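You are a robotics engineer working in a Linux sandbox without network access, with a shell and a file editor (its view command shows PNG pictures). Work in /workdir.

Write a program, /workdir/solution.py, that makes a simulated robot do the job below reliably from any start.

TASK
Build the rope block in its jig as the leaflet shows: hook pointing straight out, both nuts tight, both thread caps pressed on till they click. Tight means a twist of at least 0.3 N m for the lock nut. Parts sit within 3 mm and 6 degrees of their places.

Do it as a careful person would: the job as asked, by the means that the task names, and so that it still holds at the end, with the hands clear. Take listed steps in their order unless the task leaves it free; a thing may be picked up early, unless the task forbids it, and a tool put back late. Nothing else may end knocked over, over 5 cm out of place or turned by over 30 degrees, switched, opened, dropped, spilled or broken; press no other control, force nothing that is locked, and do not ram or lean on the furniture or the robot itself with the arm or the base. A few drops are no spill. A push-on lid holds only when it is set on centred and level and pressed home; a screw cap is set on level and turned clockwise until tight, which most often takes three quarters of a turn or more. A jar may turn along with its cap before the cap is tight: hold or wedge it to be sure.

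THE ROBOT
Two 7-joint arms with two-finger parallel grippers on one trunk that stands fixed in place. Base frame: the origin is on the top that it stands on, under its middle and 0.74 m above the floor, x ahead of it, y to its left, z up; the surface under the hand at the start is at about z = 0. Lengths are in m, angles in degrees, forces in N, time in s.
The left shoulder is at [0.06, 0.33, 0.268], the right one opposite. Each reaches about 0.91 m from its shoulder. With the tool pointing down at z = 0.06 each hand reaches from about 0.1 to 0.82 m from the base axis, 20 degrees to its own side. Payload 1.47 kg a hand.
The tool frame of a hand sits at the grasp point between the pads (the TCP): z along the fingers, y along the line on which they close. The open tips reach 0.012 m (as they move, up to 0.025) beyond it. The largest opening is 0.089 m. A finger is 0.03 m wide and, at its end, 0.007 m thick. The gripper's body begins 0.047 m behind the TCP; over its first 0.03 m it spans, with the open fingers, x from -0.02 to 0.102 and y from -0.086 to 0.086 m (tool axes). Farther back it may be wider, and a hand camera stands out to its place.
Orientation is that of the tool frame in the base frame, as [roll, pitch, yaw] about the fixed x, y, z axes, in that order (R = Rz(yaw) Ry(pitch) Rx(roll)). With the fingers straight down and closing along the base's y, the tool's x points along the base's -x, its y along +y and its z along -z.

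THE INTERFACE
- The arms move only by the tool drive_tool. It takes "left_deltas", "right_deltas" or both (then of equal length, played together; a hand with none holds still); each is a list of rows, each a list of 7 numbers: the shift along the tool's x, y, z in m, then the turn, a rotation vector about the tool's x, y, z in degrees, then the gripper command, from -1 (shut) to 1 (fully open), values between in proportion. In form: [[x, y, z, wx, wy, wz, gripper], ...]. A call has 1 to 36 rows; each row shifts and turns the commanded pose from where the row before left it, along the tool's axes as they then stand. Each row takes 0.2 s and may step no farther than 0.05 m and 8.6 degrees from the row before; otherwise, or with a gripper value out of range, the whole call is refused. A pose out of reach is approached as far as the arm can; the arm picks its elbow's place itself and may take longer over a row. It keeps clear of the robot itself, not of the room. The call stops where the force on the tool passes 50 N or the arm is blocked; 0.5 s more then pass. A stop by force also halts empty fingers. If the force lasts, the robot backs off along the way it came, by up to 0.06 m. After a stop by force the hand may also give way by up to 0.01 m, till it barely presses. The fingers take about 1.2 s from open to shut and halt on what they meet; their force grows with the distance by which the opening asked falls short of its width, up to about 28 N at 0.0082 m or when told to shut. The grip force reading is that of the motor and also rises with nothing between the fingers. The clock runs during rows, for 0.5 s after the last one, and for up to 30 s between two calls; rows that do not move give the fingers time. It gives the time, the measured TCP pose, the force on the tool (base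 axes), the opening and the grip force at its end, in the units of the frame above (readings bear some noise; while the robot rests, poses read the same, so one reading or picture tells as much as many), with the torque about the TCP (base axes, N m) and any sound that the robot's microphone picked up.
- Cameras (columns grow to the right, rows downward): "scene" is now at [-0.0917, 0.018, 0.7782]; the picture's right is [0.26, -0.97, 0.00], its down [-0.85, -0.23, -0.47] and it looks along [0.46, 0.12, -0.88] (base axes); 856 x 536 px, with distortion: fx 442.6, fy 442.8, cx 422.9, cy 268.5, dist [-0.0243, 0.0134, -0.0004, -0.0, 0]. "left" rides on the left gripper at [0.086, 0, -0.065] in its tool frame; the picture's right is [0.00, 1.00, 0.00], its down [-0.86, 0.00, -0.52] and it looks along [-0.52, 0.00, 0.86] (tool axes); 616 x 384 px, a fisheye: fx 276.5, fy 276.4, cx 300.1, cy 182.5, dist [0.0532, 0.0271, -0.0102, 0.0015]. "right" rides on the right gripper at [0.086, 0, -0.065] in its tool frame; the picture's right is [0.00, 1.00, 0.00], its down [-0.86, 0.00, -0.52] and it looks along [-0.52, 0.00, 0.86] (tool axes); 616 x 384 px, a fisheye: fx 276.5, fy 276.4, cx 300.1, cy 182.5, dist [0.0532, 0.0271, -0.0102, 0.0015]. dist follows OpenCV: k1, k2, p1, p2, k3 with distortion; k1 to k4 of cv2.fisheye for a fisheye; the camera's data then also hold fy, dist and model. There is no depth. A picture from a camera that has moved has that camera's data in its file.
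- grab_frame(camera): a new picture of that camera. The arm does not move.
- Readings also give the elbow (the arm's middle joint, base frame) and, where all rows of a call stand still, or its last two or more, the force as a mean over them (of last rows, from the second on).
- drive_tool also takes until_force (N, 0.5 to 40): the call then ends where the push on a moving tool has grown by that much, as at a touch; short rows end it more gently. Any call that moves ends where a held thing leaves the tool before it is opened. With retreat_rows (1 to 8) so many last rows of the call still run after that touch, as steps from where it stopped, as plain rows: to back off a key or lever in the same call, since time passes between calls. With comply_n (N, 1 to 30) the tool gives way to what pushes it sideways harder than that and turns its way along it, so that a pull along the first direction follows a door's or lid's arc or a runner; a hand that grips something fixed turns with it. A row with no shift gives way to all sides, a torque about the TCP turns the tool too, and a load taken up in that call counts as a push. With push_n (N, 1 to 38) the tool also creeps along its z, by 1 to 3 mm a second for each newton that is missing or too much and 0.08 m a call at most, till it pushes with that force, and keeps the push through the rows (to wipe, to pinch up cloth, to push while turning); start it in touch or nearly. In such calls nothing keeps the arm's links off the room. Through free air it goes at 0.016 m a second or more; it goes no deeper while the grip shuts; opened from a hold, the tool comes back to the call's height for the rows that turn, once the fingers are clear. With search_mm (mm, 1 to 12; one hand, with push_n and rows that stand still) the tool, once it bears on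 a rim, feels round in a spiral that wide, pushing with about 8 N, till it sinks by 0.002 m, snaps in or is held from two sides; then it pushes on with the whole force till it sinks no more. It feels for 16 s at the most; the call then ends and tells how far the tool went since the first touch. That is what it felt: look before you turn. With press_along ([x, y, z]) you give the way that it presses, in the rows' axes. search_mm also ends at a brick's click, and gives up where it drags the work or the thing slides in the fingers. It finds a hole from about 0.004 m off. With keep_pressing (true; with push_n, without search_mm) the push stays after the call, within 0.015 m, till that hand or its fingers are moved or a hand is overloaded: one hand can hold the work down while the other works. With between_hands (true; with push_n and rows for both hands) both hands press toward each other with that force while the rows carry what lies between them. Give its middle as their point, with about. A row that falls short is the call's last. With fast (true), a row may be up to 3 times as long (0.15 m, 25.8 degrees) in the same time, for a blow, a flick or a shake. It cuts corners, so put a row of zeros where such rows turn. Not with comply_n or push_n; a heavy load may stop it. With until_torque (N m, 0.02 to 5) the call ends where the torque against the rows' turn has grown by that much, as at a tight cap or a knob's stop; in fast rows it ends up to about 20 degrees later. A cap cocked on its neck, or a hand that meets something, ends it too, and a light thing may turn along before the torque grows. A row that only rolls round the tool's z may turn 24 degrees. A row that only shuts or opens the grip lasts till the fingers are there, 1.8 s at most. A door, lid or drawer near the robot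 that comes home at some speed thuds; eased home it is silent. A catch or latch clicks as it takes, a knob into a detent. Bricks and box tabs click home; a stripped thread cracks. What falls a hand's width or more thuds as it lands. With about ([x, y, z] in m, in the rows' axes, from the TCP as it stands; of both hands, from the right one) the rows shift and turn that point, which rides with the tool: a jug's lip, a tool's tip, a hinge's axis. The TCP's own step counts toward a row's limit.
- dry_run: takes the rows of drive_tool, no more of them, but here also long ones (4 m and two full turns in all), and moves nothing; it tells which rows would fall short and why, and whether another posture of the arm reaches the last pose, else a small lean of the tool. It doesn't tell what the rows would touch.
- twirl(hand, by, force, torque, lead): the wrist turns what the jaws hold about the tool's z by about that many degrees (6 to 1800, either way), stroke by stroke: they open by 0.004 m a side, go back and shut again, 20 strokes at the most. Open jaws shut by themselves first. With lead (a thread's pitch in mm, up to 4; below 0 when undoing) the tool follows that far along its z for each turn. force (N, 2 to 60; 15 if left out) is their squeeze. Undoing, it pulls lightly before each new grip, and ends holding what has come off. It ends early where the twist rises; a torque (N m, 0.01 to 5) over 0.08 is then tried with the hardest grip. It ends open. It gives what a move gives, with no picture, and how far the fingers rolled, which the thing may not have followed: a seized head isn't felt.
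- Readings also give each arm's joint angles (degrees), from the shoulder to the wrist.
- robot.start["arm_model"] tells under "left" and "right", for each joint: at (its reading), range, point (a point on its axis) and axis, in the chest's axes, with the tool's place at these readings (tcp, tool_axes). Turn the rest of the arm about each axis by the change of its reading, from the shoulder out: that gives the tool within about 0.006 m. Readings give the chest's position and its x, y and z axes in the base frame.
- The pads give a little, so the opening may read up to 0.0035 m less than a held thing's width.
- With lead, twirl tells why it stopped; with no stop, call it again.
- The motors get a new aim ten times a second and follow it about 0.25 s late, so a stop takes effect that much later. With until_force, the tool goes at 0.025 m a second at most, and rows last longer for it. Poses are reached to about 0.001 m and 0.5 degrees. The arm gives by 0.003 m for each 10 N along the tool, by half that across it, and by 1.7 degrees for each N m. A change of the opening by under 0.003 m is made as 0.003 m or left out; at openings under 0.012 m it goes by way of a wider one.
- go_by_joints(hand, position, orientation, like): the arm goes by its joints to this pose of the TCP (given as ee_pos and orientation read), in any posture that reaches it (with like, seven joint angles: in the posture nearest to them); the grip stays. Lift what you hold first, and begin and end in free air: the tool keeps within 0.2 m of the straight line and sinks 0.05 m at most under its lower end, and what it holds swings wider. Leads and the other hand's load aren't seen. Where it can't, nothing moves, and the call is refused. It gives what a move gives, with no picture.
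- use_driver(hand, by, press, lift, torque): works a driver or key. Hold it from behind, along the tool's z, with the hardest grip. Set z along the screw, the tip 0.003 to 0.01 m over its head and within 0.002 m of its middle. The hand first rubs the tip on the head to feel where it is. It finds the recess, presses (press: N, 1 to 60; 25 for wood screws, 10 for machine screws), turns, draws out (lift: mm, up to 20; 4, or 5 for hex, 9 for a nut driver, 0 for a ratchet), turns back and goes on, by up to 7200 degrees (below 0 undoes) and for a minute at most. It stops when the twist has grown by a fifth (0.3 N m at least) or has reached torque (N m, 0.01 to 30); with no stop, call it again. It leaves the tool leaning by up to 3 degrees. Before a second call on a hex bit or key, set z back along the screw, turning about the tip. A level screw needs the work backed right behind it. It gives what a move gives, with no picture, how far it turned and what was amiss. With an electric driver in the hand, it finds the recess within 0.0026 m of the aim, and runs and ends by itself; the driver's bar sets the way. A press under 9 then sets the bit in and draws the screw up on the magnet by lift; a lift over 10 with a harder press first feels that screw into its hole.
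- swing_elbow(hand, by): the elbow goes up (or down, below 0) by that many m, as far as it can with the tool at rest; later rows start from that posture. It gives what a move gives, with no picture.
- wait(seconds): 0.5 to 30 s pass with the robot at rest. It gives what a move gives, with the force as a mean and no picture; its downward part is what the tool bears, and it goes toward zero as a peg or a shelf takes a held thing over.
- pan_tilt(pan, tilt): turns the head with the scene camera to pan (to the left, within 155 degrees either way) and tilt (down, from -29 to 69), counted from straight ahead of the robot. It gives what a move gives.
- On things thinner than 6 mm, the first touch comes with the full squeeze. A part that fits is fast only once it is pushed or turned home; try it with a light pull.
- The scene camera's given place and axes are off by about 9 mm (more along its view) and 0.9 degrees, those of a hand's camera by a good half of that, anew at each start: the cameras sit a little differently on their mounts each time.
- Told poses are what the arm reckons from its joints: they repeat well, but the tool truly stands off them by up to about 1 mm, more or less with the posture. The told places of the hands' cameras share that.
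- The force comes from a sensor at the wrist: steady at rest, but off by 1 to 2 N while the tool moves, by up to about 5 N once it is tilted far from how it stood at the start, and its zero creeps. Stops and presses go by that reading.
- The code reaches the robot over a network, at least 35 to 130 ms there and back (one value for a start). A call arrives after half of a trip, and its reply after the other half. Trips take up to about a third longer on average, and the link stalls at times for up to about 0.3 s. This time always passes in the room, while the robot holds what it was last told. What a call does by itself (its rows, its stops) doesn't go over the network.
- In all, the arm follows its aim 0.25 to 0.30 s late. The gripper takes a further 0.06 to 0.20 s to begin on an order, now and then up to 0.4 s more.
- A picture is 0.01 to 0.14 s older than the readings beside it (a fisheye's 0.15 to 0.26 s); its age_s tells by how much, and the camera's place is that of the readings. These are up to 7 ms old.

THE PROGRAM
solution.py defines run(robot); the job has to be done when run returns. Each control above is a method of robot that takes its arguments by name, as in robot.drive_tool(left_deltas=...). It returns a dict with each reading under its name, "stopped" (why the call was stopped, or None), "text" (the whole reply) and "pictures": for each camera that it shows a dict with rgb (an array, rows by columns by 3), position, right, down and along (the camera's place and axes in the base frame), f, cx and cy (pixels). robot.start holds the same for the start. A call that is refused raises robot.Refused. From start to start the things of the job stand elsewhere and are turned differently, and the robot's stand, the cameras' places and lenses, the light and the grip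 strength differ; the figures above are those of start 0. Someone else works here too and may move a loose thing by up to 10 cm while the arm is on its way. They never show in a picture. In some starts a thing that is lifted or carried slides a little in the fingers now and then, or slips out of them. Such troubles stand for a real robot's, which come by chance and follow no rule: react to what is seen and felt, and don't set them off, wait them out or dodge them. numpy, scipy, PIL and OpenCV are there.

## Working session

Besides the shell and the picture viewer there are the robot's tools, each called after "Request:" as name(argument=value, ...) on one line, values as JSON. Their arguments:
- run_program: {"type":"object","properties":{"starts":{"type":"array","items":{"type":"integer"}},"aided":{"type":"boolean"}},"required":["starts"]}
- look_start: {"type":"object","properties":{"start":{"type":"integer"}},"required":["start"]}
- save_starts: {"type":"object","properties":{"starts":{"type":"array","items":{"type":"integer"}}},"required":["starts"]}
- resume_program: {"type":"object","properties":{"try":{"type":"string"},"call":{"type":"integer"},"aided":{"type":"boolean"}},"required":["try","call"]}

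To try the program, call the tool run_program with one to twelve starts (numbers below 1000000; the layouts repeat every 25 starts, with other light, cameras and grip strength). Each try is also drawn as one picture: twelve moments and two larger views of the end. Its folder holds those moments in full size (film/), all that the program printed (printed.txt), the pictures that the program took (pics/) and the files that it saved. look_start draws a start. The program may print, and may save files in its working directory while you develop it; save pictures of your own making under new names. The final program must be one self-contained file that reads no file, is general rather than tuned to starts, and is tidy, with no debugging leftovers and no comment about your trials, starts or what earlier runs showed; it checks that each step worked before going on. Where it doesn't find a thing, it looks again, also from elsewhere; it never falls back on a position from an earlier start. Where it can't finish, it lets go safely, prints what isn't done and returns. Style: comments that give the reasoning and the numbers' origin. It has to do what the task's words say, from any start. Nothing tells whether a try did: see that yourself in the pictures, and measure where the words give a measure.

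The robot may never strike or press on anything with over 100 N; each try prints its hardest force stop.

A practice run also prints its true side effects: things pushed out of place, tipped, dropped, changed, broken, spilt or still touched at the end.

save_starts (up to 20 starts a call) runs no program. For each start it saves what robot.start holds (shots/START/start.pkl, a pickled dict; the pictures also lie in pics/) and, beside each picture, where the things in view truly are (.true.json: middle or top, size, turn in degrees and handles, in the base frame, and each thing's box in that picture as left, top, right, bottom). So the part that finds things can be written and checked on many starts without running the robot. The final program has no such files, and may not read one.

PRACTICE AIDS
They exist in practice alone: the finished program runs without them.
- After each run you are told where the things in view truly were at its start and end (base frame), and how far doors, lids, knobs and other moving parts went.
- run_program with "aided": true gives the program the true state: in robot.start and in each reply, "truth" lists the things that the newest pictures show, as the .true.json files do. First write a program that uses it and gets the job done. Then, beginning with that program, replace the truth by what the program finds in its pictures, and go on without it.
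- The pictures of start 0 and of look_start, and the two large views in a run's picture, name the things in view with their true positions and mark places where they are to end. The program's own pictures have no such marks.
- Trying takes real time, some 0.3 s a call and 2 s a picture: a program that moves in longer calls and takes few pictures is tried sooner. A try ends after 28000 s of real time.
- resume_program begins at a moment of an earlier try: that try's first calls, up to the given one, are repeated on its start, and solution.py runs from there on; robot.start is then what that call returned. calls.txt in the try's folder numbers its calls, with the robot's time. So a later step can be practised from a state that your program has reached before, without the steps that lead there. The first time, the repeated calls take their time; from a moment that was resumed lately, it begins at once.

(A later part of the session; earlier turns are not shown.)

```bash
cd /workdir; cat src/f_bench.py src/g_move.py
```

```text
# --------------------------------------------------------------------------
# What stands where, and how far a hand stays from it
# --------------------------------------------------------------------------

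class Solid:
    """A box, given by its ranges in a frame and widened by `radius`; a line so becomes a cylinder."""

    def __init__(self, frame, x, y, z, radius=0.0):
        ranges = np.array([x, y, z], float)
        self.pose = apply(frame, ranges.mean(1)), frame[1]
        self.half, self.radius = np.ptp(ranges, axis=1) / 2, radius
        self.extent = np.abs(frame[1]) @ (self.half + [radius, radius, 0])     # along the base's axes

    def distance(self, points):
        q = np.abs((points - self.pose[0]) @ self.pose[1]) - self.half
        x, y, z = q.T
        aside = np.hypot(np.maximum(x, 0), np.maximum(y, 0)) + np.minimum(np.maximum(x, y), 0) - self.radius
        return np.hypot(np.maximum(aside, 0), np.maximum(z, 0)) + np.minimum(np.maximum(aside, z), 0)

    def points(self):
        box = box_points(-self.half, self.half, 0.06)
        return apply(self.pose, (box[:, None] + circle(self.radius, 0, count=10)[0]).reshape(-1, 3))


def post(frame, radius, low, high, x=0.0, y=0.0):
    return Solid(frame, (x, x), (y, y), (low, high), radius)


@dataclass(eq=False)
class Part:
    kind: Kind
    pose: tuple
    score: float = 1.0          # how well its colours match
    stray: bool = False         # whether it was found by the looser tests for a fallen part
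    tilt: int = 0               # 90 if it lies on its side, 180 for a cap upside down
    misses: int = 0             # grips that have failed on it

    def offset(self, other):
        """How far the farthest bit of it lies from the same bit of another part."""
        spots = [(x, y, 0) for x, y, _ in self.kind.discs()]
        return np.linalg.norm(apply(self.pose, spots) - apply(other.pose, spots), axis=1).max()

    def points(self):
        return apply(self.pose, self.kind.points())

    def solids(self):
        return [post(self.pose, radius, 0, self.kind.height, x, y) for x, y, radius in self.kind.discs()]


@functools.cache
def hand_points(opening):
    """The surface of the fingers, and that of the hand above them with its camera and wrist."""
    boxes = finger_boxes(opening)
    links = min(0.086, opening / 2 + 0.05)
    body = [((-0.02, -links, -0.09), (0.02, links, -0.047)), ((0.02, -0.025, -0.10), (0.11, 0.025, -0.047)),
            ((-0.04, -0.055, -0.18), (0.04, 0.055, -0.085))]
    return (np.vstack([box_points(*box, 0.005) for box in boxes[:4]]),
            np.vstack([*(box_points(*box, 0.008) for box in boxes[4:] + body),
                       *(circle(0.05, z, count=16)[0] for z in np.arange(-0.29, -0.17, 0.02))]))


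class Bench:
    """Everything on the table. Places in the jig are given in the frame of the pinned plate."""

    def __init__(self, hands):
        self.hands = hands
        self.origin = flat_pose((0, 0), 0)
        self.robot = [post(self.origin, 0.05, 0, 0.02), post(self.origin, 0.04, 0, 0.7)]     # the mast
        for hand in hands:
            self.robot += [post(self.origin, 0.065, 0, 0.02, *hand.shoulder[:2]),
                           post(self.origin, 0.052, 0, 0.2, *hand.shoulder[:2]),
                           post(self.origin, 0.07, 0.2, 0.35, *hand.shoulder[:2])]
        # The robot keeps its hands out of a wider collar round each column than the column itself.
        self.collars = [post(self.origin, 0.097, 0.055, 0.1, *hand.shoulder[:2]) for hand in hands]
        self.leaflet, self.walls, self.rack, self.spanner = [], [], [], []
        self.jig = None         # the pinned plate's pose as it lay at first, square in its pocket
        self.plate = None       # the same now; it has 1 mm and 3 degrees of play
        self.loose, self.built = [], []
        self.refuted = []       # finds whose edges were not there when seen from close by

    def set_leaflet(self, pose):
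        """The leaflet leans on a foot 0.193 m deep. It stands at the back of the table, so
        the wall is taken to begin 0.04 m behind it, though not within the arms' own bulk.
        The block behind the sheet is generous, so that no hand gets astride its top."""
        self.leaflet = [Solid(compose(pose, (np.zeros(3), turn("x", 63))), (-0.22, 0.22), (0, 0.305), (-0.04, 0)),
                        Solid(pose, (-0.21, 0.21), (0, 0.193), (0, 0.008)),
                        Solid(pose, (-0.22, 0.22), (0.135, 0.193), (0, 0.275))]
        yaw = bearing(pose[1][:, 0])
        room = flat_pose((0, 0), 0, yaw + wrap(bearing(self.jig[1][:, 0]) - yaw, 90))
        behind = max(*(apply(pose, [(-0.21, 0.233, 0), (0.21, 0.233, 0)]) @ room[1][:, 1]),
                     *(hand.shoulder @ room[1][:, 1] + 0.13 for hand in self.hands))
        self.walls = [Solid(room, (-2, 2), (behind, behind + 1), (0, 2))]

    def set_rack(self):
        """The rack's rails lie under the plates, 0.012 m to the small end's side of their main holes."""
        holes = apply(invert(self.jig), [part.pose[0] for part in self.loose if part.kind.foot])
        if len(holes):
            x = np.median(holes[:, 0]) + 0.012
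            self.rack = [Solid(self.jig, (x - 0.03, x + 0.03), (holes[:, 1].min() - 0.05, holes[:, 1].max() + 0.05),
                               (0, RAIL_TOP - 0.003))]

    def set_spanner(self, blue):
        """The spanner stands in a small block, its blue handle 0.085 m long and on top."""
        middle = blue.mean(0)
        frame = flat_pose(middle, 0, bearing(np.linalg.svd(blue - middle, full_matrices=False)[2][0]))
        self.spanner = [Solid(frame, (-0.038, 0.038), (0, 0), (0.083, 0.102), 0.011),
                        post(frame, 0.015, 0, 0.09), Solid(frame, (-0.024, 0.024), (-0.024, 0.024), (0, 0.03))]

    def board(self):
        """The jig's board, and the block on which the hook rests."""
        return [Solid(self.jig, (-0.052, 0.128), (-0.051, 0.051), (0, JIG_TOP)),
                Solid(self.jig, (0.094, 0.128), (-0.041, 0.041), (0, 0.032))]

    def pins(self):
        return [post(self.plate, 0.006, 0, PIN_TOP, x) for x in (0, PIN_GAP)]

    def stack(self):
        parts = [Part(part.kind, compose(self.plate, part.pose)) for part in self.built]
        return self.pins() + [solid for part in parts for solid in part.solids()]

    def bare_from(self, x):
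        """The height above which the pin at `x` is bare."""
        return max([JIG_TOP] + [part.pose[0][2] + part.kind.height for part in self.built
                                if part.pose[0][0] == x or part.kind.foot])

    def screens(self):
        """Point sets of all that stands tall and so hides the table."""
        solids = self.robot + self.leaflet + self.spanner + (self.stack() if self.built else [])
        return [points[points[:, 2] < 0.3] for points in (solid.points() for solid in solids)]

    def fixed(self):
        return self.robot + self.leaflet + self.walls + self.spanner + self.rack

    def obstacles(self, hand, without=None, jig=True):
        """All that a hand must keep clear of; the other arm counts as parked straight ahead."""
        other = next(h for h in self.hands if h is not hand.plain)
        parked = flat_pose(other.shoulder, 0)
        solids = self.fixed() + self.collars + [Solid(parked, (-0.2, 0.41), (-0.085, 0.085), (0.33, 0.8)),
                                                post(parked, 0.125, 0.39, 0.8, -0.03)]      # its upper arm
        if jig:
            solids += self.board() + self.stack()
        return solids + [solid for part in self.loose if part is not without for solid in part.solids()]

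    def clearance(self, hand, pose, opening, solids, load=None, swing=20.0):
        """The gap, up to 0.02 m, that is left beyond the margins; negative if there is none.

        The margins are 1 mm at the fingers, 4 mm at the hand and its load, and the links' own
        thickness along the forearm. Driven by its tool, the arm lets its elbow wander aside.
        """
        if not hand.reaches(pose):
            return -1.0
        fingers, body = hand_points(round(opening, 3))
        points = apply(pose, np.vstack([fingers, body] + ([] if load is None else [load])))
        margins = np.where(np.arange(len(points)) < len(fingers), 0.001, 0.004)
        gap = min(0.02, points[len(fingers):len(fingers) + len(body), 2].min() - 0.006)
        lowest, highest = points.min(0) - 0.025, points.max(0) + 0.025
        for solid in solids:
            low, high = solid.pose[0] - solid.extent, solid.pose[0] + solid.extent
            if (low < highest).all() and (high > lowest).all():
                near = points[:, 2] < high[2] + 0.025
                gap = (solid.distance(points[near]) - margins[near]).min(initial=gap)
        for side in (-swing, swing):
            forearm = np.linspace(*hand.arm(pose, side), 6)
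            for solid in self.leaflet + self.walls:
                gap = min(gap, (solid.distance(forearm) - np.linspace(0.055, 0.11, 6)).min())
        return gap

    def lying(self, kind):
        return [part for part in self.loose if part.kind is kind]

    def ground(self, place):
        """The height of what lies under a place: the rack's rails, the jig's board or the table."""
        spot = np.array([[*place[:2], 0.004]])
        for solids, height in ((self.rack, RAIL_TOP), (self.board(), JIG_TOP)):
            if any(solid.distance(spot)[0] < 0 for solid in solids):
                return height
        return 0.0

    def may_lie(self, part):
        """Whether a find can be a loose part at all.

        The dark gaps between the table's edge and the wall look much like spacers, and the
        hub of a sheave like a bush. Only a part that has fallen can be on the jig's board.
        """
        kind, spot = part.kind, np.array([[*part.pose[0][:2], 0.004]])
        solids = self.robot + self.leaflet + self.spanner
        if part.stray:
            for other in [Part(PINNED_PLATE, self.plate), *(self.loose if kind.side else self.lying(kind))]:
                solids += Part(other.kind, raised(other.pose, -other.pose[0][2])).solids()
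        else:
            solids += self.board() + ([] if kind.foot else self.rack)
        return (all(solid.distance(spot)[0] > 0.004 for solid in solids)
                and all(wall.distance(spot)[0] > (0.06 if kind in (SPACER, NUT) else 0.0) for wall in self.walls)
                and sum(other.kind is kind and other.offset(part) < 0.01 for other in self.refuted) < 2)

    def finds(self, chart, kind, stray=False):
        """The parts of a kind that a map shows, the clearest first.

        By the stray's tests a small part scores 0.88 or more, and a sheave's dark flank up to 0.8.
        """
        found = [Part(kind, pose, score, stray) for score, pose in chart.find(kind, stray)
                 if score > ((0.83 if kind.side else 0.62) if stray else 0.7 if kind.tail else 0.75)]
        for part in found if self.rack else ():
            z = self.ground(part.pose[0])
            part.pose[0][:] = *chart.true_place(part.pose[0][:2], z + kind.height), z
        return list(filter(self.may_lie, found))

    def notice(self, chart, kinds, sure=()):
        """Brings the list of loose parts up to date with what a map shows.

        Colours place a part only to some millimetres, so one that is found about where it
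        was known to be keeps its place. Nor do they count against parts that are `sure`.
        """
        taken = [(apply(part.pose, (x, y, 0))[:2], radius) for part in sure for x, y, radius in part.kind.discs()]
        for kind in kinds:
            found = [part for part in self.finds(chart, kind)
                     if all(math.dist(part.pose[0][:2], xy) > radius + 0.006 for xy, radius in taken)]
            for part in self.lying(kind):
                same = next((new for new in found if new.offset(part) < 0.008), None)
                if same:
                    part.score = max(part.score, same.score)
                    found.remove(same)
                elif part not in sure and (chart.shows(part) and not part.stray or any(
                        math.dist(new.pose[0], part.pose[0]) < 2 * kind.radius for new in found)):
                    self.loose.remove(part)
            self.loose += found


# --------------------------------------------------------------------------
# Ways and grips
# --------------------------------------------------------------------------

def grasps(part):
    """The tool's poses, in a part's frame, from which that part can be gripped, as (lean, pose).

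    The hook is taken by the slanting stretch of its shank, the only place where it cannot
    pivot between the pads; all else across the round end. A leaning tool reaches close to the
    shoulder or far from it. It holds the part near its fingers' lower corners. A part that has
    toppled needs a strong lean, as it is to be righted by leaning the other way.
    """
    kind = part.kind
    spot = (0.0344, 0.0091) if kind is HOOK else (0, 0)
    yaws = ((37.3, 217.3) if kind is HOOK else (0, 180) if kind.tail or part.tilt == 90
            else range(30, 390, 60) if kind is NUT else range(0, 360, 15))
    leans = ((0, -6, 10, -12) if kind is HOOK else (20, 28, -30, -40) if part.tilt == 90
             else (28, -40) if part.tilt else (0, -6, 10, -12, 20, -20, 28, -30, -40))
    for lean, yaw in itertools.product(leans, yaws):
        shift = 0.0 if kind is HOOK else float(np.clip(lean / 1500, -0.008, 0.008))
        rise = max(kind.tip_rise, 0.0005 + (0.015 - abs(shift)) * abs(math.sin(math.radians(lean))))
        top_would_sink = kind is CAP and part.tilt == 90 and (yaw == 0) != (lean > 0)
        if rise <= 0.6 * kind.height and not top_would_sink:
            axes = tool_axes(yaw, lean)
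            yield lean, (np.array([*spot, rise]) - axes @ [shift, 0, tip_reach(kind.width())], axes)


def hover(pose):
    """The pose above a grip from which the part is looked at; a lean that lowers the camera needs more."""
    return raised(pose, 0.075 + 0.002 * max(0, yaw_and_lean(pose[1])[1]))


class Mover:
    """Plans and makes the moves. One arm works at a time while the other is parked."""

    def __init__(self, bench):
        self.bench = bench
        self.active = None
        self.failed = []        # (hand, pose) that the robot could not reach

    def has_failed(self, hand, pose):
        return any(hand is h and math.dist(pose[0], p[0]) < 0.02 and np.trace(pose[1].T @ p[1]) > 2.98
                   for h, p in self.failed)

    def failures_near(self, hand, pose):
        """How often the arm has failed with its wrist about there."""
        return sum(hand is h and math.dist(apply(pose, (0, 0, -0.25)), apply(p, (0, 0, -0.25))) < 0.05
                   for h, p in self.failed)

    def clear(self, hand, poses, opening, solids, load=None, swing=20.0):
        return all(self.bench.clearance(hand, pose, opening, solids, load, swing) > 0 for pose in poses)

    def ways_up(self, hand, pose, height):
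        """Ways from a pose up to a height: straight up, or else first out of the robot's corners."""
        radius, azimuth, z, roll, lean = hand.polar(pose)
        within = (hand.from_polar(r, azimuth, max(z, height), roll, lean) for r in np.arange(radius, 0.1, -0.02))
        yield [pose] + hand.line(next(filter(hand.reaches, within), pose), pose)
        if radius < 0.25 or abs(azimuth) > 70:
            for limit in (60, 30, 0) if radius < 0.25 else (70,):
                out = hand.from_polar(max(radius, 0.28), np.clip(azimuth, -limit, limit), z, roll, lean)
                yield [pose] + hand.arc(out, pose) + hand.line(raised(out, max(0, height - z)), out)

    def route(self, hand, start, goal, opening, solids, load=None):
        """The lowest clear way between two poses, or None."""
        if not self.clear(hand, [goal], opening, solids, load):
            return None
        for height in (0.0, 0.14, 0.18, 0.24, HIGH):
            ups, downs = ([way for way in self.ways_up(hand, pose, height)
                           if self.clear(hand, way[1:], opening, solids, load)] for pose in (start, goal))
            for up, down in itertools.product(ups, downs):
                across = hand.arc(down[-1], up[-1])
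                if self.clear(hand, across, opening, solids, load):
                    return up[1:] + across + down[-2::-1]
        return None

    def approach(self, hand, goal, opening):
        """A high pose from which the goal is in easy reach, and the way down from it; or None."""
        radius, azimuth, _, roll, lean = hand.polar(goal)
        solids = self.bench.obstacles(hand)
        if hand.flip:       # as the wrist turns over, the tool swings out by 0.2 m
            highs = [hand.from_polar(r, hand.side * a, HIGH, roll, 0) for r, a in ((0.3, 0), (0.42, -25))]
            highs = [high for high in highs if all(wall.distance(high[0][None]) > 0.3 for wall in self.bench.walls)]
        else:
            highs = [hand.from_polar(r, np.clip(azimuth, -limit, limit), HIGH, roll, tilt) for r, limit, tilt in (
                (np.clip(radius, 0.3, 0.55), 80, 0), (0.48, 80, 0), (0.48, 80, lean), (0.38, 80, 0), (0.38, 30, 0))]
        for high in highs:
            if self.clear(hand, [high], opening, solids):
                way = self.route(hand, high, goal, opening, solids)
                if way:
                    return high, way
        return None

    def climb(self, hand, held=None):
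        """Gains some height: straight up, or aslant if a joint is at its end, or else by the joints."""
        radius, azimuth, z, roll, lean = hand.polar(hand.aim)
        solids, load = self.bench.obstacles(hand), held and held.points()
        for gain, out, ahead, upright in itertools.product((0.045, 0.02), (0, 0.08, -0.08), (0, 0.25), (0, 0.5)):
            way = hand.arc(hand.from_polar(radius + out, azimuth * (1 - ahead), z + gain, roll, lean * (1 - upright)))
            aslant = out or ahead or upright
            if (not aslant or self.clear(hand, way, hand.opening, solids, load)) and hand.can_follow(way):
                hand.move(way)
                return
        hand.plain.unfold(hand.from_polar(np.clip(radius, 0.3, 0.55), np.clip(azimuth, -60, 60), HIGH, roll, 0))

    def rise(self, hand):
        """Takes an empty hand up to the travelling height."""
        while hand.aim[0][2] < HIGH - 0.02:
            found = self.approach(hand, hand.aim, hand.opening)
            way = found and found[1][-2::-1] + [found[0]]
            if way and hand.can_follow(way):
                hand.move(way)
            else:
                self.climb(hand)

    def swing(self, hand, high):
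        """Goes between high poses, on a wider arc where the elbow would swing back to the wall."""
        plain = hand.plain
        if hand.wrist_flipped():
            plain.unfold(hand.aim)
        if not self.clear(plain, hand.arc(high), hand.opening, self.bench.walls, swing=0.0):
            for pose in (hand.aim, high):
                plain.unfold(hand.from_polar(0.48, *hand.polar(pose)[1:]))
        plain.unfold(high)
        if hand.flip:
            hand.unfold(high)

    def park(self):
        if self.active:
            self.rise(self.active)
            self.swing(self.active.plain, self.active.from_polar(0.3, 0, HIGH, 0, 0))
            self.active = None

    def drive(self, hand, poses, then=()):
        """Follows a way after asking the robot, also about what is to come `then`.

        A goal that the arm cannot reach is not tried again.
        """
        try:
            if not hand.can_follow([*poses, *then]):
                raise Trouble(f"the {hand.name} arm cannot get there")
            hand.move(poses)
        except Trouble:
            self.failed.append((hand, poses[-1]))
            raise

    def travel(self, hand, goal, opening):
        """Takes an empty hand to a pose: directly if it is near, else by way of a high pose."""
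        way = None
        if hand is not self.active:
            self.park()
        elif (math.dist(hand.aim[0], goal[0]) < 0.13 and abs(hand.polar(hand.aim)[3] - hand.polar(goal)[3]) < 65
              and hand.wrist_flipped() == bool(hand.flip)):
            way = self.route(hand, hand.aim, goal, max(opening, hand.opening), self.bench.obstacles(hand))
        self.active = hand
        if not way:
            found = self.approach(hand, goal, opening)
            if not found:
                self.failed.append((hand, goal))
                raise Trouble(f"the {hand.name} arm has no clear way")
            self.rise(hand)
            self.swing(hand, found[0])
            way = found[1]
        hand.opening = opening
        self.drive(hand, way)

    def reach_down(self, hand, pose, short):
        """Goes from the hover pose to just before a pose, if the robot can follow all the way."""
        way = hand.line(backed(pose, 0.075), step=0.02)
        way += hand.line(backed(pose, short), way[-1], 0.02)
        if not hand.can_follow(way + [pose]):
            self.failed.append((hand, hover(pose)))
            raise Trouble(f"the {hand.name} arm cannot reach down there")
        hand.move(way, rest=1)

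    def carry(self, hand, held, goal, then=()):
        way = self.route(hand, hand.aim, goal, held.kind.width(), self.bench.obstacles(hand), held.points())
        if not way:
            raise Trouble(f"there is no clear way for the {held.kind.name}")
        self.drive(hand, way, then)
```

```bash
cd /workdir; cat src/c_hand.py; cat src/e_find.py
```

```text
# --------------------------------------------------------------------------
# One arm
# --------------------------------------------------------------------------

FULL_OPENING = 0.089
HIGH = 0.35          # clears the leaflet (0.265) even if a move by the joints sinks by 0.05


def tip_reach(opening):
    """How far the fingertips stand beyond the TCP; they swing on an arc (felt on the table)."""
    return float(np.interp(opening, [0.0, 0.022, 0.033, 0.045, 0.056, 0.067, 0.089],
                           [0.0252, 0.0254, 0.025, 0.024, 0.022, 0.0198, 0.0124]))


class Hand:
    """Moves one arm, keeps track of its commanded pose and takes its pictures."""

    flip = 0        # see FlippedHand

    def __init__(self, robot, name):
        self.robot, self.name, self.plain = robot, name, self
        self.side = 1 if name == "left" else -1
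        self.reply = robot.start
        self.shoulder = (np.array(robot.start["chest position"])
                         + np.array(robot.start["arm_model"][name]["point"][0]))
        self.aim = self.pose()
        self.opening = self.reading("grip_width")
        picture = robot.start["pictures"][name]
        axes = np.column_stack([picture[key] for key in ("right", "down", "along")])
        told = np.array(picture["position"], float), Rotation.from_matrix(axes).as_matrix()
        self.mount = compose(invert(self.aim), told)      # the camera in the tool's frame
        self.table_hue = (-0.15, -0.22)                   # log of red and of blue over green

    def reading(self, key):
        return self.reply[f"{self.name}_{key}"]

    def pose(self):
        return (np.array(self.reading("ee_pos"), float),
                Rotation.from_euler("xyz", self.reading("orientation"), degrees=True).as_matrix())

    def rows(self, poses):
        grip = float(np.clip(2 * self.opening / FULL_OPENING - 1, -1, 1))
        rows, before = [], self.aim
        for pose in poses:
            shift, axes = compose(invert(before), pose)
            rows.append([*map(float, shift),
                         *map(float, Rotation.from_matrix(axes).as_rotvec(degrees=True)), grip])
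            before = pose
        return rows

    def line(self, goal, start=None, step=0.03):
        """Poses along a straight way, none farther apart than one row may go."""
        place, axes = start or self.aim
        twist = Rotation.from_matrix(axes.T @ goal[1]).as_rotvec(degrees=True)
        count = max(1, math.ceil(np.linalg.norm(goal[0] - place) / step),
                    math.ceil(np.linalg.norm(twist) / 8))
        return [(place + (goal[0] - place) * u,
                 axes @ Rotation.from_rotvec(twist * u, degrees=True).as_matrix())
                for u in np.arange(1, count + 1) / count]

    def polar(self, pose):
        """Radius and azimuth about the shoulder, height, wrist roll and lean of a tool pose.

        The roll is 0 with the camera looking back at the shoulder; joint 7 follows it.
        """
        offset = pose[0][:2] - self.shoulder[:2]
        yaw, lean = yaw_and_lean(pose[1])
        return np.array([np.linalg.norm(offset), bearing(offset), pose[0][2],
                         wrap(yaw - bearing(offset) - 180), lean])

    def from_polar(self, radius, azimuth, z, roll, lean):
        xy = self.shoulder[:2] + radius * heading(azimuth)
        return np.array([*xy, z]), tool_axes(roll + azimuth + 180, lean)

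    def arc(self, goal, start=None):
        """Poses along an arc round the shoulder, which never winds joint 7 past its ends."""
        a, b = self.polar(start or self.aim), self.polar(goal)
        d = b - a
        length = math.hypot(d[0], max(a[0], b[0]) * math.radians(d[1]), d[2])
        count = max(1, math.ceil(length / 0.035), math.ceil(math.hypot(d[1] + d[3], d[4]) / 8))
        return [self.from_polar(*(a + d * u)) for u in np.arange(1, count) / count] + [goal]

    def arm(self, pose, swing=0.0):
        """Wrist and elbow for a tool pose, the elbow `swing` degrees aside; None if out of reach.

        The lengths are those of robot.start["arm_model"].
        """
        upper, fore, along = 0.2977, 0.3512, pose[1][:, 2]
        flange = pose[0] - 0.247 * along
        inward = np.cross(along, np.cross(self.shoulder - flange, along))
        wrist = flange + (-0.076 if self.flip else 0.076) * inward / np.linalg.norm(inward)
        length = np.linalg.norm(wrist - self.shoulder)
        if not 0.136 < length < 0.637:            # the folded and the stretched elbow
            return None
        line = (wrist - self.shoulder) / length
        aside = np.cross(UP, line) / np.linalg.norm(line[:2])
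        out = (upper ** 2 + length ** 2 - fore ** 2) / (2 * length)
        radius = math.sqrt(upper ** 2 - out ** 2)
        cos, sin = heading(swing + 22 * self.flip * self.side)      # a flipped arm's elbow stands aside
        return wrist, self.shoulder + out * line + radius * (cos * np.cross(line, aside) + sin * aside)

    def reaches(self, pose):
        """Whether the pose is in reach with joint 7 (175 degrees either way) well within its range."""
        return abs(self.polar(pose)[3]) <= 158 and self.arm(pose) is not None

    def posture(self, azimuth, roll):
        """Joint angles with the elbow straight above the arm; the right arm's mirror the left's."""
        return -self.side * azimuth, -25, 0, 135, 0, 70, self.side * roll

    def wrist_flipped(self):
        """Whether joint 5 is turned over; it also drifts there when the tool leans far outward."""
        return abs(self.reading("joint angles")[4]) > 90

    def can_follow(self, poses):
        """Asks the robot, which also knows its joints' ranges and its own body."""
        some = [poses[i] for i in np.unique(np.linspace(0, len(poses) - 1, 36).round().astype(int))]
        try:
            reply = self.robot.dry_run(**{f"{self.name}_deltas": self.rows(some)})
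        except self.robot.Refused:
            return False
        return f"{self.name} hand would fall short" not in reply

    def follow(self, poses, rest=0, **options):
        """Drives through the poses. Returns why the robot stopped early, or None."""
        poses = list(poses) + [poses[-1]] * rest
        for first in range(0, len(poses), 36):
            part = poses[first:first + 36]
            try:
                self.reply = self.robot.drive_tool(**{f"{self.name}_deltas": self.rows(part)}, **options)
            except self.robot.Refused as refusal:
                raise Trouble(f"the {self.name} arm's move was refused: {refusal}") from refusal
            before, self.aim = self.aim, part[-1]
            stopped = self.reply["stopped"]
            if stopped and "row's line" in stopped:       # a touch: the aim stays on the straight way
                way = self.aim[0] - before[0]
                share = (self.pose()[0] - before[0]) @ way / max(way @ way, 1e-12)
                self.aim = before[0] + share * way, self.aim[1]
            elif stopped or f"{self.name} hand out of reach" in self.reply["text"]:
                self.aim = self.pose()
            if stopped:
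                return stopped
        return None

    def move(self, poses, rest=0):
        """A move through free air, which has to arrive."""
        stopped = self.follow(poses, rest)
        if not stopped and 0.002 < math.dist(self.pose()[0], poses[-1][0]) < 0.01:
            self.aim = self.pose()          # pushing has shifted the robot's aim from the one kept here
            stopped = self.follow(self.line(poses[-1]), rest)
        if stopped or math.dist(self.pose()[0], poses[-1][0]) > 0.004:
            self.aim = self.pose()
            raise Trouble(f"the {self.name} arm did not arrive: {stopped or 'it fell short'}")

    def lift(self, z):
        if z > self.aim[0][2]:
            self.move(self.line(raised(self.aim, z - self.aim[0][2]), step=0.02))

    def lower(self, goal, force, step=0.004):
        """Goes down gently until the goal or a touch; returns the height still missing."""
        self.follow(self.line(goal, step=step), until_force=force)
        return self.pose()[0][2] - goal[0][2]

    def rub(self, poses, force):
        """Follows level poses while the robot keeps up a push downward."""
        level = [raised(pose, self.aim[0][2] - pose[0][2]) for pose in poses]
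        self.follow(level, push_n=force, press_along=[float(v) for v in -self.aim[1][2]])
        self.aim = raised(self.aim, self.pose()[0][2] - self.aim[0][2])

    def grip(self, opening):
        """Opens or shuts the fingers where they are; returns the opening that they reach."""
        self.opening = opening
        self.follow([self.aim], rest=1)
        return self.reading("grip_width")

    def unfold(self, goal):
        """Goes to a high pose by the joints, which brings the arm into its posture."""
        _, azimuth, _, roll, _ = self.polar(goal)
        try:
            self.reply = self.robot.go_by_joints(
                hand=self.name, position=[float(v) for v in goal[0]],
                orientation=[float(v) for v in Rotation.from_matrix(goal[1]).as_euler("xyz", degrees=True)],
                like=[float(v) for v in self.posture(azimuth, roll)])
        except self.robot.Refused:
            self.move(self.arc(goal))
            return
        self.aim = self.pose() if self.reply["stopped"] else goal
        if self.reply["stopped"]:
            raise Trouble(f"the {self.name} arm did not arrive: {self.reply['stopped']}")

    def twirl(self, by, lead):
        """Turns a nut clockwise, stroke by stroke; ends with the fingers open."""
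        self.reply = self.robot.twirl(hand=self.name, by=by, lead=lead, torque=0.35, force=20)
        self.aim, self.opening = self.pose(), self.reading("grip_width")

    def look(self):
        self.reply = self.robot.wait(seconds=0.5)         # a picture is up to 0.26 s old
        return View(self, self.robot.grab_frame(camera=self.name)["pictures"][self.name])


class FlippedHand(Hand):
    """The same arm with joint 5 turned over, one way or the other (`flip` is 1 or -1).

    The wrist then stands beyond the tool instead of before it. So the arm reaches parts at
    its own foot, for which the elbow could not fold far enough otherwise.
    """

    __slots__ = ("flip",)

    def __init__(self, hand, flip):
        self.__dict__, self.flip = hand.__dict__, flip        # all else is shared

    def reaches(self, pose):
        return self.flip * self.side * self.polar(pose)[3] >= -10 and super().reaches(pose)

    def posture(self, azimuth, roll):
        flip = self.flip
        return 60 * flip - self.side * azimuth, -12, -45 * flip, 104, 165 * flip, -85, self.side * roll - 160 * flip


# --------------------------------------------------------------------------
# Finding things in a picture
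# --------------------------------------------------------------------------

TABLE = (-0.06, -0.68), (0.96, 0.68)       # corners of the area that the arms can reach


def ramp(values, zero, one):
    return np.clip((values - zero) / (one - zero), 0, 1)


def colours_of(tone):
    """How much each place looks like each material, from 0 to 1.

    The bounds lie between the materials' colours as measured under changing light, in logs
    relative to the table (light, red, blue): steel (-0.1 to 0.8, 0.13, 0.19), black plastic
    (-0.8, 0.14, 0.16), brass (-0.1, 0.3, -0.4), yellow (0.3, 0.3, -1.0), orange (-0.2, 0.85,
    -0.6), red (-0.7, 1.1, 0.1), wood (0.27, 0.31, -0.09).
    """
    light = np.log(tone[..., 1])
    red, blue = np.log(tone[..., 0]) - light, np.log(tone[..., 2]) - light
    table = ramp(np.hypot(red, blue), 0.12, 0.06)
    grey = ramp(blue, 0.04, 0.11) * ramp(red, 0.32, 0.22) * ramp(light, -0.45, -0.25)
    wood = ramp(np.hypot(red - 0.31, blue + 0.09), 0.16, 0.08) * ramp(light, -0.6, -0.3)
    return {
        "table": table, "grey": grey, "wood": wood, "bench": np.maximum(table, wood),
        "paper": ramp(red, 0.08, 0.14) * ramp(red, 0.45, 0.35) * ramp(light, 0.05, 0.2) * ramp(blue, 0.0, 0.06),
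        "dark": ramp(light, -0.1, -0.5),
        "black": ramp(light, -0.35, -0.55) * ramp(red, 0.4, 0.3) * ramp(blue, -0.1, 0.03),
        "brass": ramp(blue, -0.1, -0.22) * ramp(red, 0.08, 0.18) * ramp(red, 0.6, 0.45) * ramp(light, -0.7, -0.45),
        "yellow": ramp(blue, -0.4, -0.6) * ramp(red, 0.6, 0.45) * ramp(light, -0.2, 0.0),
        "orange": ramp(red, 0.45, 0.6) * ramp(blue, -0.15, -0.3),
        "red": ramp(red, 0.6, 0.8) * ramp(blue, -0.2, -0.08),
        "blue": ramp(blue, 0.45, 0.65) * ramp(red, 0.0, -0.2),
    }


class Map:
    """Pictures redrawn as one view from straight above, true to scale at the parts' height."""

    def __init__(self, low, high, cell, level=0.015, eye=None):
        self.corner, self.cell, self.level, self.eye = np.asarray(low, float), cell, level, eye
        x, y = np.meshgrid(np.arange(low[0], high[0], cell), np.arange(low[1], high[1], cell))
        self.points = np.dstack([x, y, 0 * x + level]).astype(np.float32)
        self.total, self.weight = np.zeros(self.points.shape, np.float32), np.zeros(x.shape, np.float32)
        self.colours = None

    def add(self, view, solids=(), slant=55):
        """Close and steep views count most; none is used beyond `slant` degrees from the vertical."""
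        eye = view.camera()[0]
        low, high = (np.maximum(0, (eye[:2] + s * 1.45 * eye[2] - self.corner) / self.cell).astype(int)
                     for s in (-1, 1))
        part = np.s_[low[1]:high[1], low[0]:high[0]]
        if self.weight[part].size:
            distance = np.linalg.norm(self.points[part] - eye, axis=-1)
            steep = (eye[2] - self.level) / distance
            pixels = view.project(self.points[part])
            usable = sample(view.unhidden(solids), pixels) * (steep > heading(slant)[0])
            weight = usable * steep ** 12 / distance ** 2
            self.total[part] += weight[..., None] * sample(view.tone, pixels)
            self.weight[part] += weight
        self.colours = None
        return self

    def colour(self, name):
        if self.colours is None:
            seen = (self.weight > 0).astype(np.float32)
            tone = (self.total + 1e-9) / (self.weight[..., None] + 1e-9)
            self.colours = {key: share * seen for key, share in colours_of(tone).items()} | {"seen": seen}
        return self.colours["seen"] - self.colours[name[3:]] if name.startswith("no ") else self.colours[name]

    def ring_share(self, colour, inner, outer):
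        half = math.ceil(outer / self.cell) + 1
        radius = np.hypot(*np.mgrid[-half:half + 1, -half:half + 1]) * self.cell
        kernel = np.clip(np.minimum(radius - inner, outer - radius) / self.cell + 0.5, 0, 1)
        return cv2.filter2D(self.colour(colour), -1, kernel / kernel.sum(), borderType=cv2.BORDER_CONSTANT)

    def cells(self, points):
        return (points[..., :2] - self.corner) / self.cell

    def true_place(self, xy, z):
        """Where a thing at height z lies that the map shows at xy; known for a map of one picture."""
        if self.eye is None:
            return xy
        return self.eye[:2] + (xy - self.eye[:2]) * (self.eye[2] - z) / (self.eye[2] - self.level)

    def shows(self, part):
        """Whether the map covers a part's place, with enough around it to find it there."""
        around = np.vstack([part.kind.points(), circle(part.kind.radius + 0.015, 0)[0]])
        cells = self.cells(apply(part.pose, around))
        inside = (cells > 0).all() and (cells < np.array(self.weight.shape[::-1]) - 1).all()
        return inside and sample(self.colour("seen"), cells).min() > 0.5

    def find(self, kind, stray=False):
        """The places where the kind's colours are seen, as (score, pose), the best first."""
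        score, tests = np.float32(1), kind.stray_colours() if stray else kind.colours
        for colour, inner, outer, least in tests:
            share = self.ring_share(colour, inner, outer)
            score = score * share * (share >= least)
        found = []
        for _ in range(10):
            row, column = np.unravel_index(score.argmax(), score.shape)
            best, xy, yaw = float(score[row, column]), self.points[row, column, :2], 0.0
            if best <= 0:
                break
            cv2.circle(score, (int(column), int(row)), round(1.6 * kind.radius / self.cell), 0, -1)
            if kind.tail:
                yaws = np.arange(0, 360, 2.0)
                fits = np.ones(len(yaws))
                for colour, points, least in kind.tail:
                    turned = np.array([apply(flat_pose(xy, 0, a), points) for a in yaws])
                    share = sample(self.colour(colour), self.cells(turned)).mean(1)
                    fits *= share * (share >= least)
                best, yaw = best * fits.max(), bearing(sum(heading(a) for a in yaws[fits >= 0.95 * fits.max()]))
            if best > 0:
                found.append((best ** (1 / len(tests + kind.tail)), flat_pose(xy, kind.foot, yaw)))
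        return sorted(found, key=lambda item: -item[0])

    def find_leaflet(self, jig):
        """Where the leaflet's lower edge may be: 0.42 m of paper with table before it, facing the jig.

        Gives (score, pose) for the edge's middle, its y pointing back.
        """
        half = math.ceil(0.27 / self.cell)
        y, x = np.mgrid[-half:half + 1, -half:half + 1] * self.cell
        for yaw in range(0, 360, 2):
            u, v = (x * c + y * s for c, s in (heading(yaw), heading(yaw + 90)))
            score = (self.points[..., :2] - jig[0][:2]) @ heading(yaw + 90) > 0.1
            for colour, patch in (("paper", (abs(u) < 0.21) & (abs(v - 0.015) < 0.01)),
                                  ("table", (abs(u) < 0.21) & (abs(v + 0.017) < 0.01)),
                                  ("no paper", (abs(abs(u) - 0.235) < 0.02) & (abs(v - 0.005) < 0.015))):
                score = score * cv2.filter2D(self.colour(colour), -1, patch / patch.sum())
            if score.max() > 0.25:
                yield score.max(), flat_pose(self.points.reshape(-1, 3)[score.argmax()], 0, yaw)


def leaflet_poses(views, screens, jig):
    """Clearly different poses that the leaflet may have, the likeliest first.

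    On a map its leaning sides look much like its lower edge. But with those poses the table
    would show through a tenth of the sheet or more.
    """
    chart = Map(*TABLE, 0.005, level=0.0)
    for view in views:
        chart.add(view, screens)
    shown = [(view, view.unhidden(screens), colours_of(view.tone)["table"]) for view in views]
    sheet = np.mgrid[-0.2:0.21:0.02, 0.01:0.29:0.02, :1].reshape(3, -1).T @ turn("x", 63).T
    found, poses = [], []
    for score, pose in chart.find_leaflet(jig):
        seen = through = 1e-6
        for view, mask, table in shown:
            pixels = view.project(apply(pose, sheet))
            weights = sample(mask, pixels)
            seen, through = seen + weights.sum(), through + weights @ sample(table, pixels)
        found.append((score * (1 - 5 * through / seen), pose))
    for score, pose in sorted(found, key=lambda item: -item[0]):
        if score > 0 and all(np.abs(apply(pose, sheet) - apply(other, sheet)).max() > 0.04 for other in poses):
            poses.append(pose)
    return poses


def close_up(view, solids=()):
    """The map of one picture, at about its own resolution and up to 46 degrees from the vertical."""
    eye = view.camera()[0]
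    chart = Map(eye[:2] - 1.05 * eye[2], eye[:2] + 1.05 * eye[2], min(eye[2] / 220, 0.0015), eye=eye)
    return chart.add(view, solids, 46)


def fit_level(views, masks, edges, pose, spread, windows):
    """Fits the place and turn of a shape that lies level; returns its pose and the fit's share."""
    def place(x):
        return compose(pose, flat_pose(x, 0, x[2])), None

    x, share = fit_edges(views, masks, lambda x, eye: edges(eye), place, [spread[0], *spread], windows)
    return place(x)[0], share


def locate(views, masks, edges, pose, reach, turns):
    """As `fit_level`, for a shape within `reach` of a pose and turned from it by one of `turns`.

    Rims and bores lie so close together that a fit could settle on the wrong ones, so it
    begins from the point of a grid where the whole outline lies best on edges.
    """
    steps = np.arange(-reach, reach + 1e-6, 0.0005)
    shifts = np.array([(x, y, 0) for x in steps for y in steps if math.hypot(x, y) <= reach]) @ pose[1].T
    starts = []
    for yaw in turns:
        start, score = compose(pose, flat_pose((0, 0), 0, yaw)), np.zeros(len(shifts))
        for view, mask in zip(views, masks):
            points, tangents = edges(apply(invert(start), view.camera()[0]))
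            pixels = view.project(apply(start, points) + shifts[:, None])
            slope = np.linalg.norm(view.slope(pixels, view.trace(start, points, tangents)[1]), axis=-1)
            score += ((np.tanh(slope / 12) - 0.5) * sample(mask, pixels)).sum(1)      # hidden points are neutral
        starts.append((score.max(), (start[0] + shifts[score.argmax()], start[1])))
    start = max(starts, key=lambda item: item[0])[1]
    return fit_level(views, masks, edges, start, (0.001, 3.0 if len(turns) > 1 else 1e-3), (1.5, 1.0, 1.0))


def calibrate(views, jig):
    """Fits the camera's mount and the pinned plate's pose to pictures from all round the jig.

    The told mount is off by several millimetres, while the bores leave 0.4 mm of play. The
    plate's outline gives a first fit; the pins' tips, 84 mm higher, then fix the rest.
    """
    hand = views[0].hand
    # The mount's error shifts the plate another way in each picture, so the mean place is near the truth.
    finds = [find for view in views for find in close_up(view).find(PINNED_PLATE)[:1]]
    if finds:
        best = max(finds, key=lambda find: find[0])[1]
        seen = [pose for _, pose in finds if math.dist(pose[0], best[0]) < 0.025]
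        jig = flat_pose(np.mean([pose[0] for pose in seen], axis=0), 0, bearing(sum(pose[1][:, 0] for pose in seen)))
    rim = polygon(teardrop(0.0013), JIG_TOP, 0.002)
    for edges, spread, windows in (
            (lambda x, eye: rim, (0.006, 1.0, 0.01, 5.0), (12, 6, 3, 1.5, 1)),
            (lambda x, eye: joined(rim, pin_edges(eye, JIG_TOP + 0.004, JIG_TOP + 0.004)),
             (0.003, 0.5, 0.002, 1.0), (2, 1.5, 1, 1))):
        def place(x, jig=jig, mount=hand.mount):
            return (compose(jig, flat_pose(x[6:8], 0, x[8])),
                    compose(mount, (x[:3], Rotation.from_rotvec(x[3:6], degrees=True).as_matrix())))

        x, share = fit_edges(views, [view.unhidden(margin=12) for view in views], edges, place,
                             np.repeat(spread, (3, 3, 2, 1)), windows)
        jig, hand.mount = place(x)
    return jig, share
```

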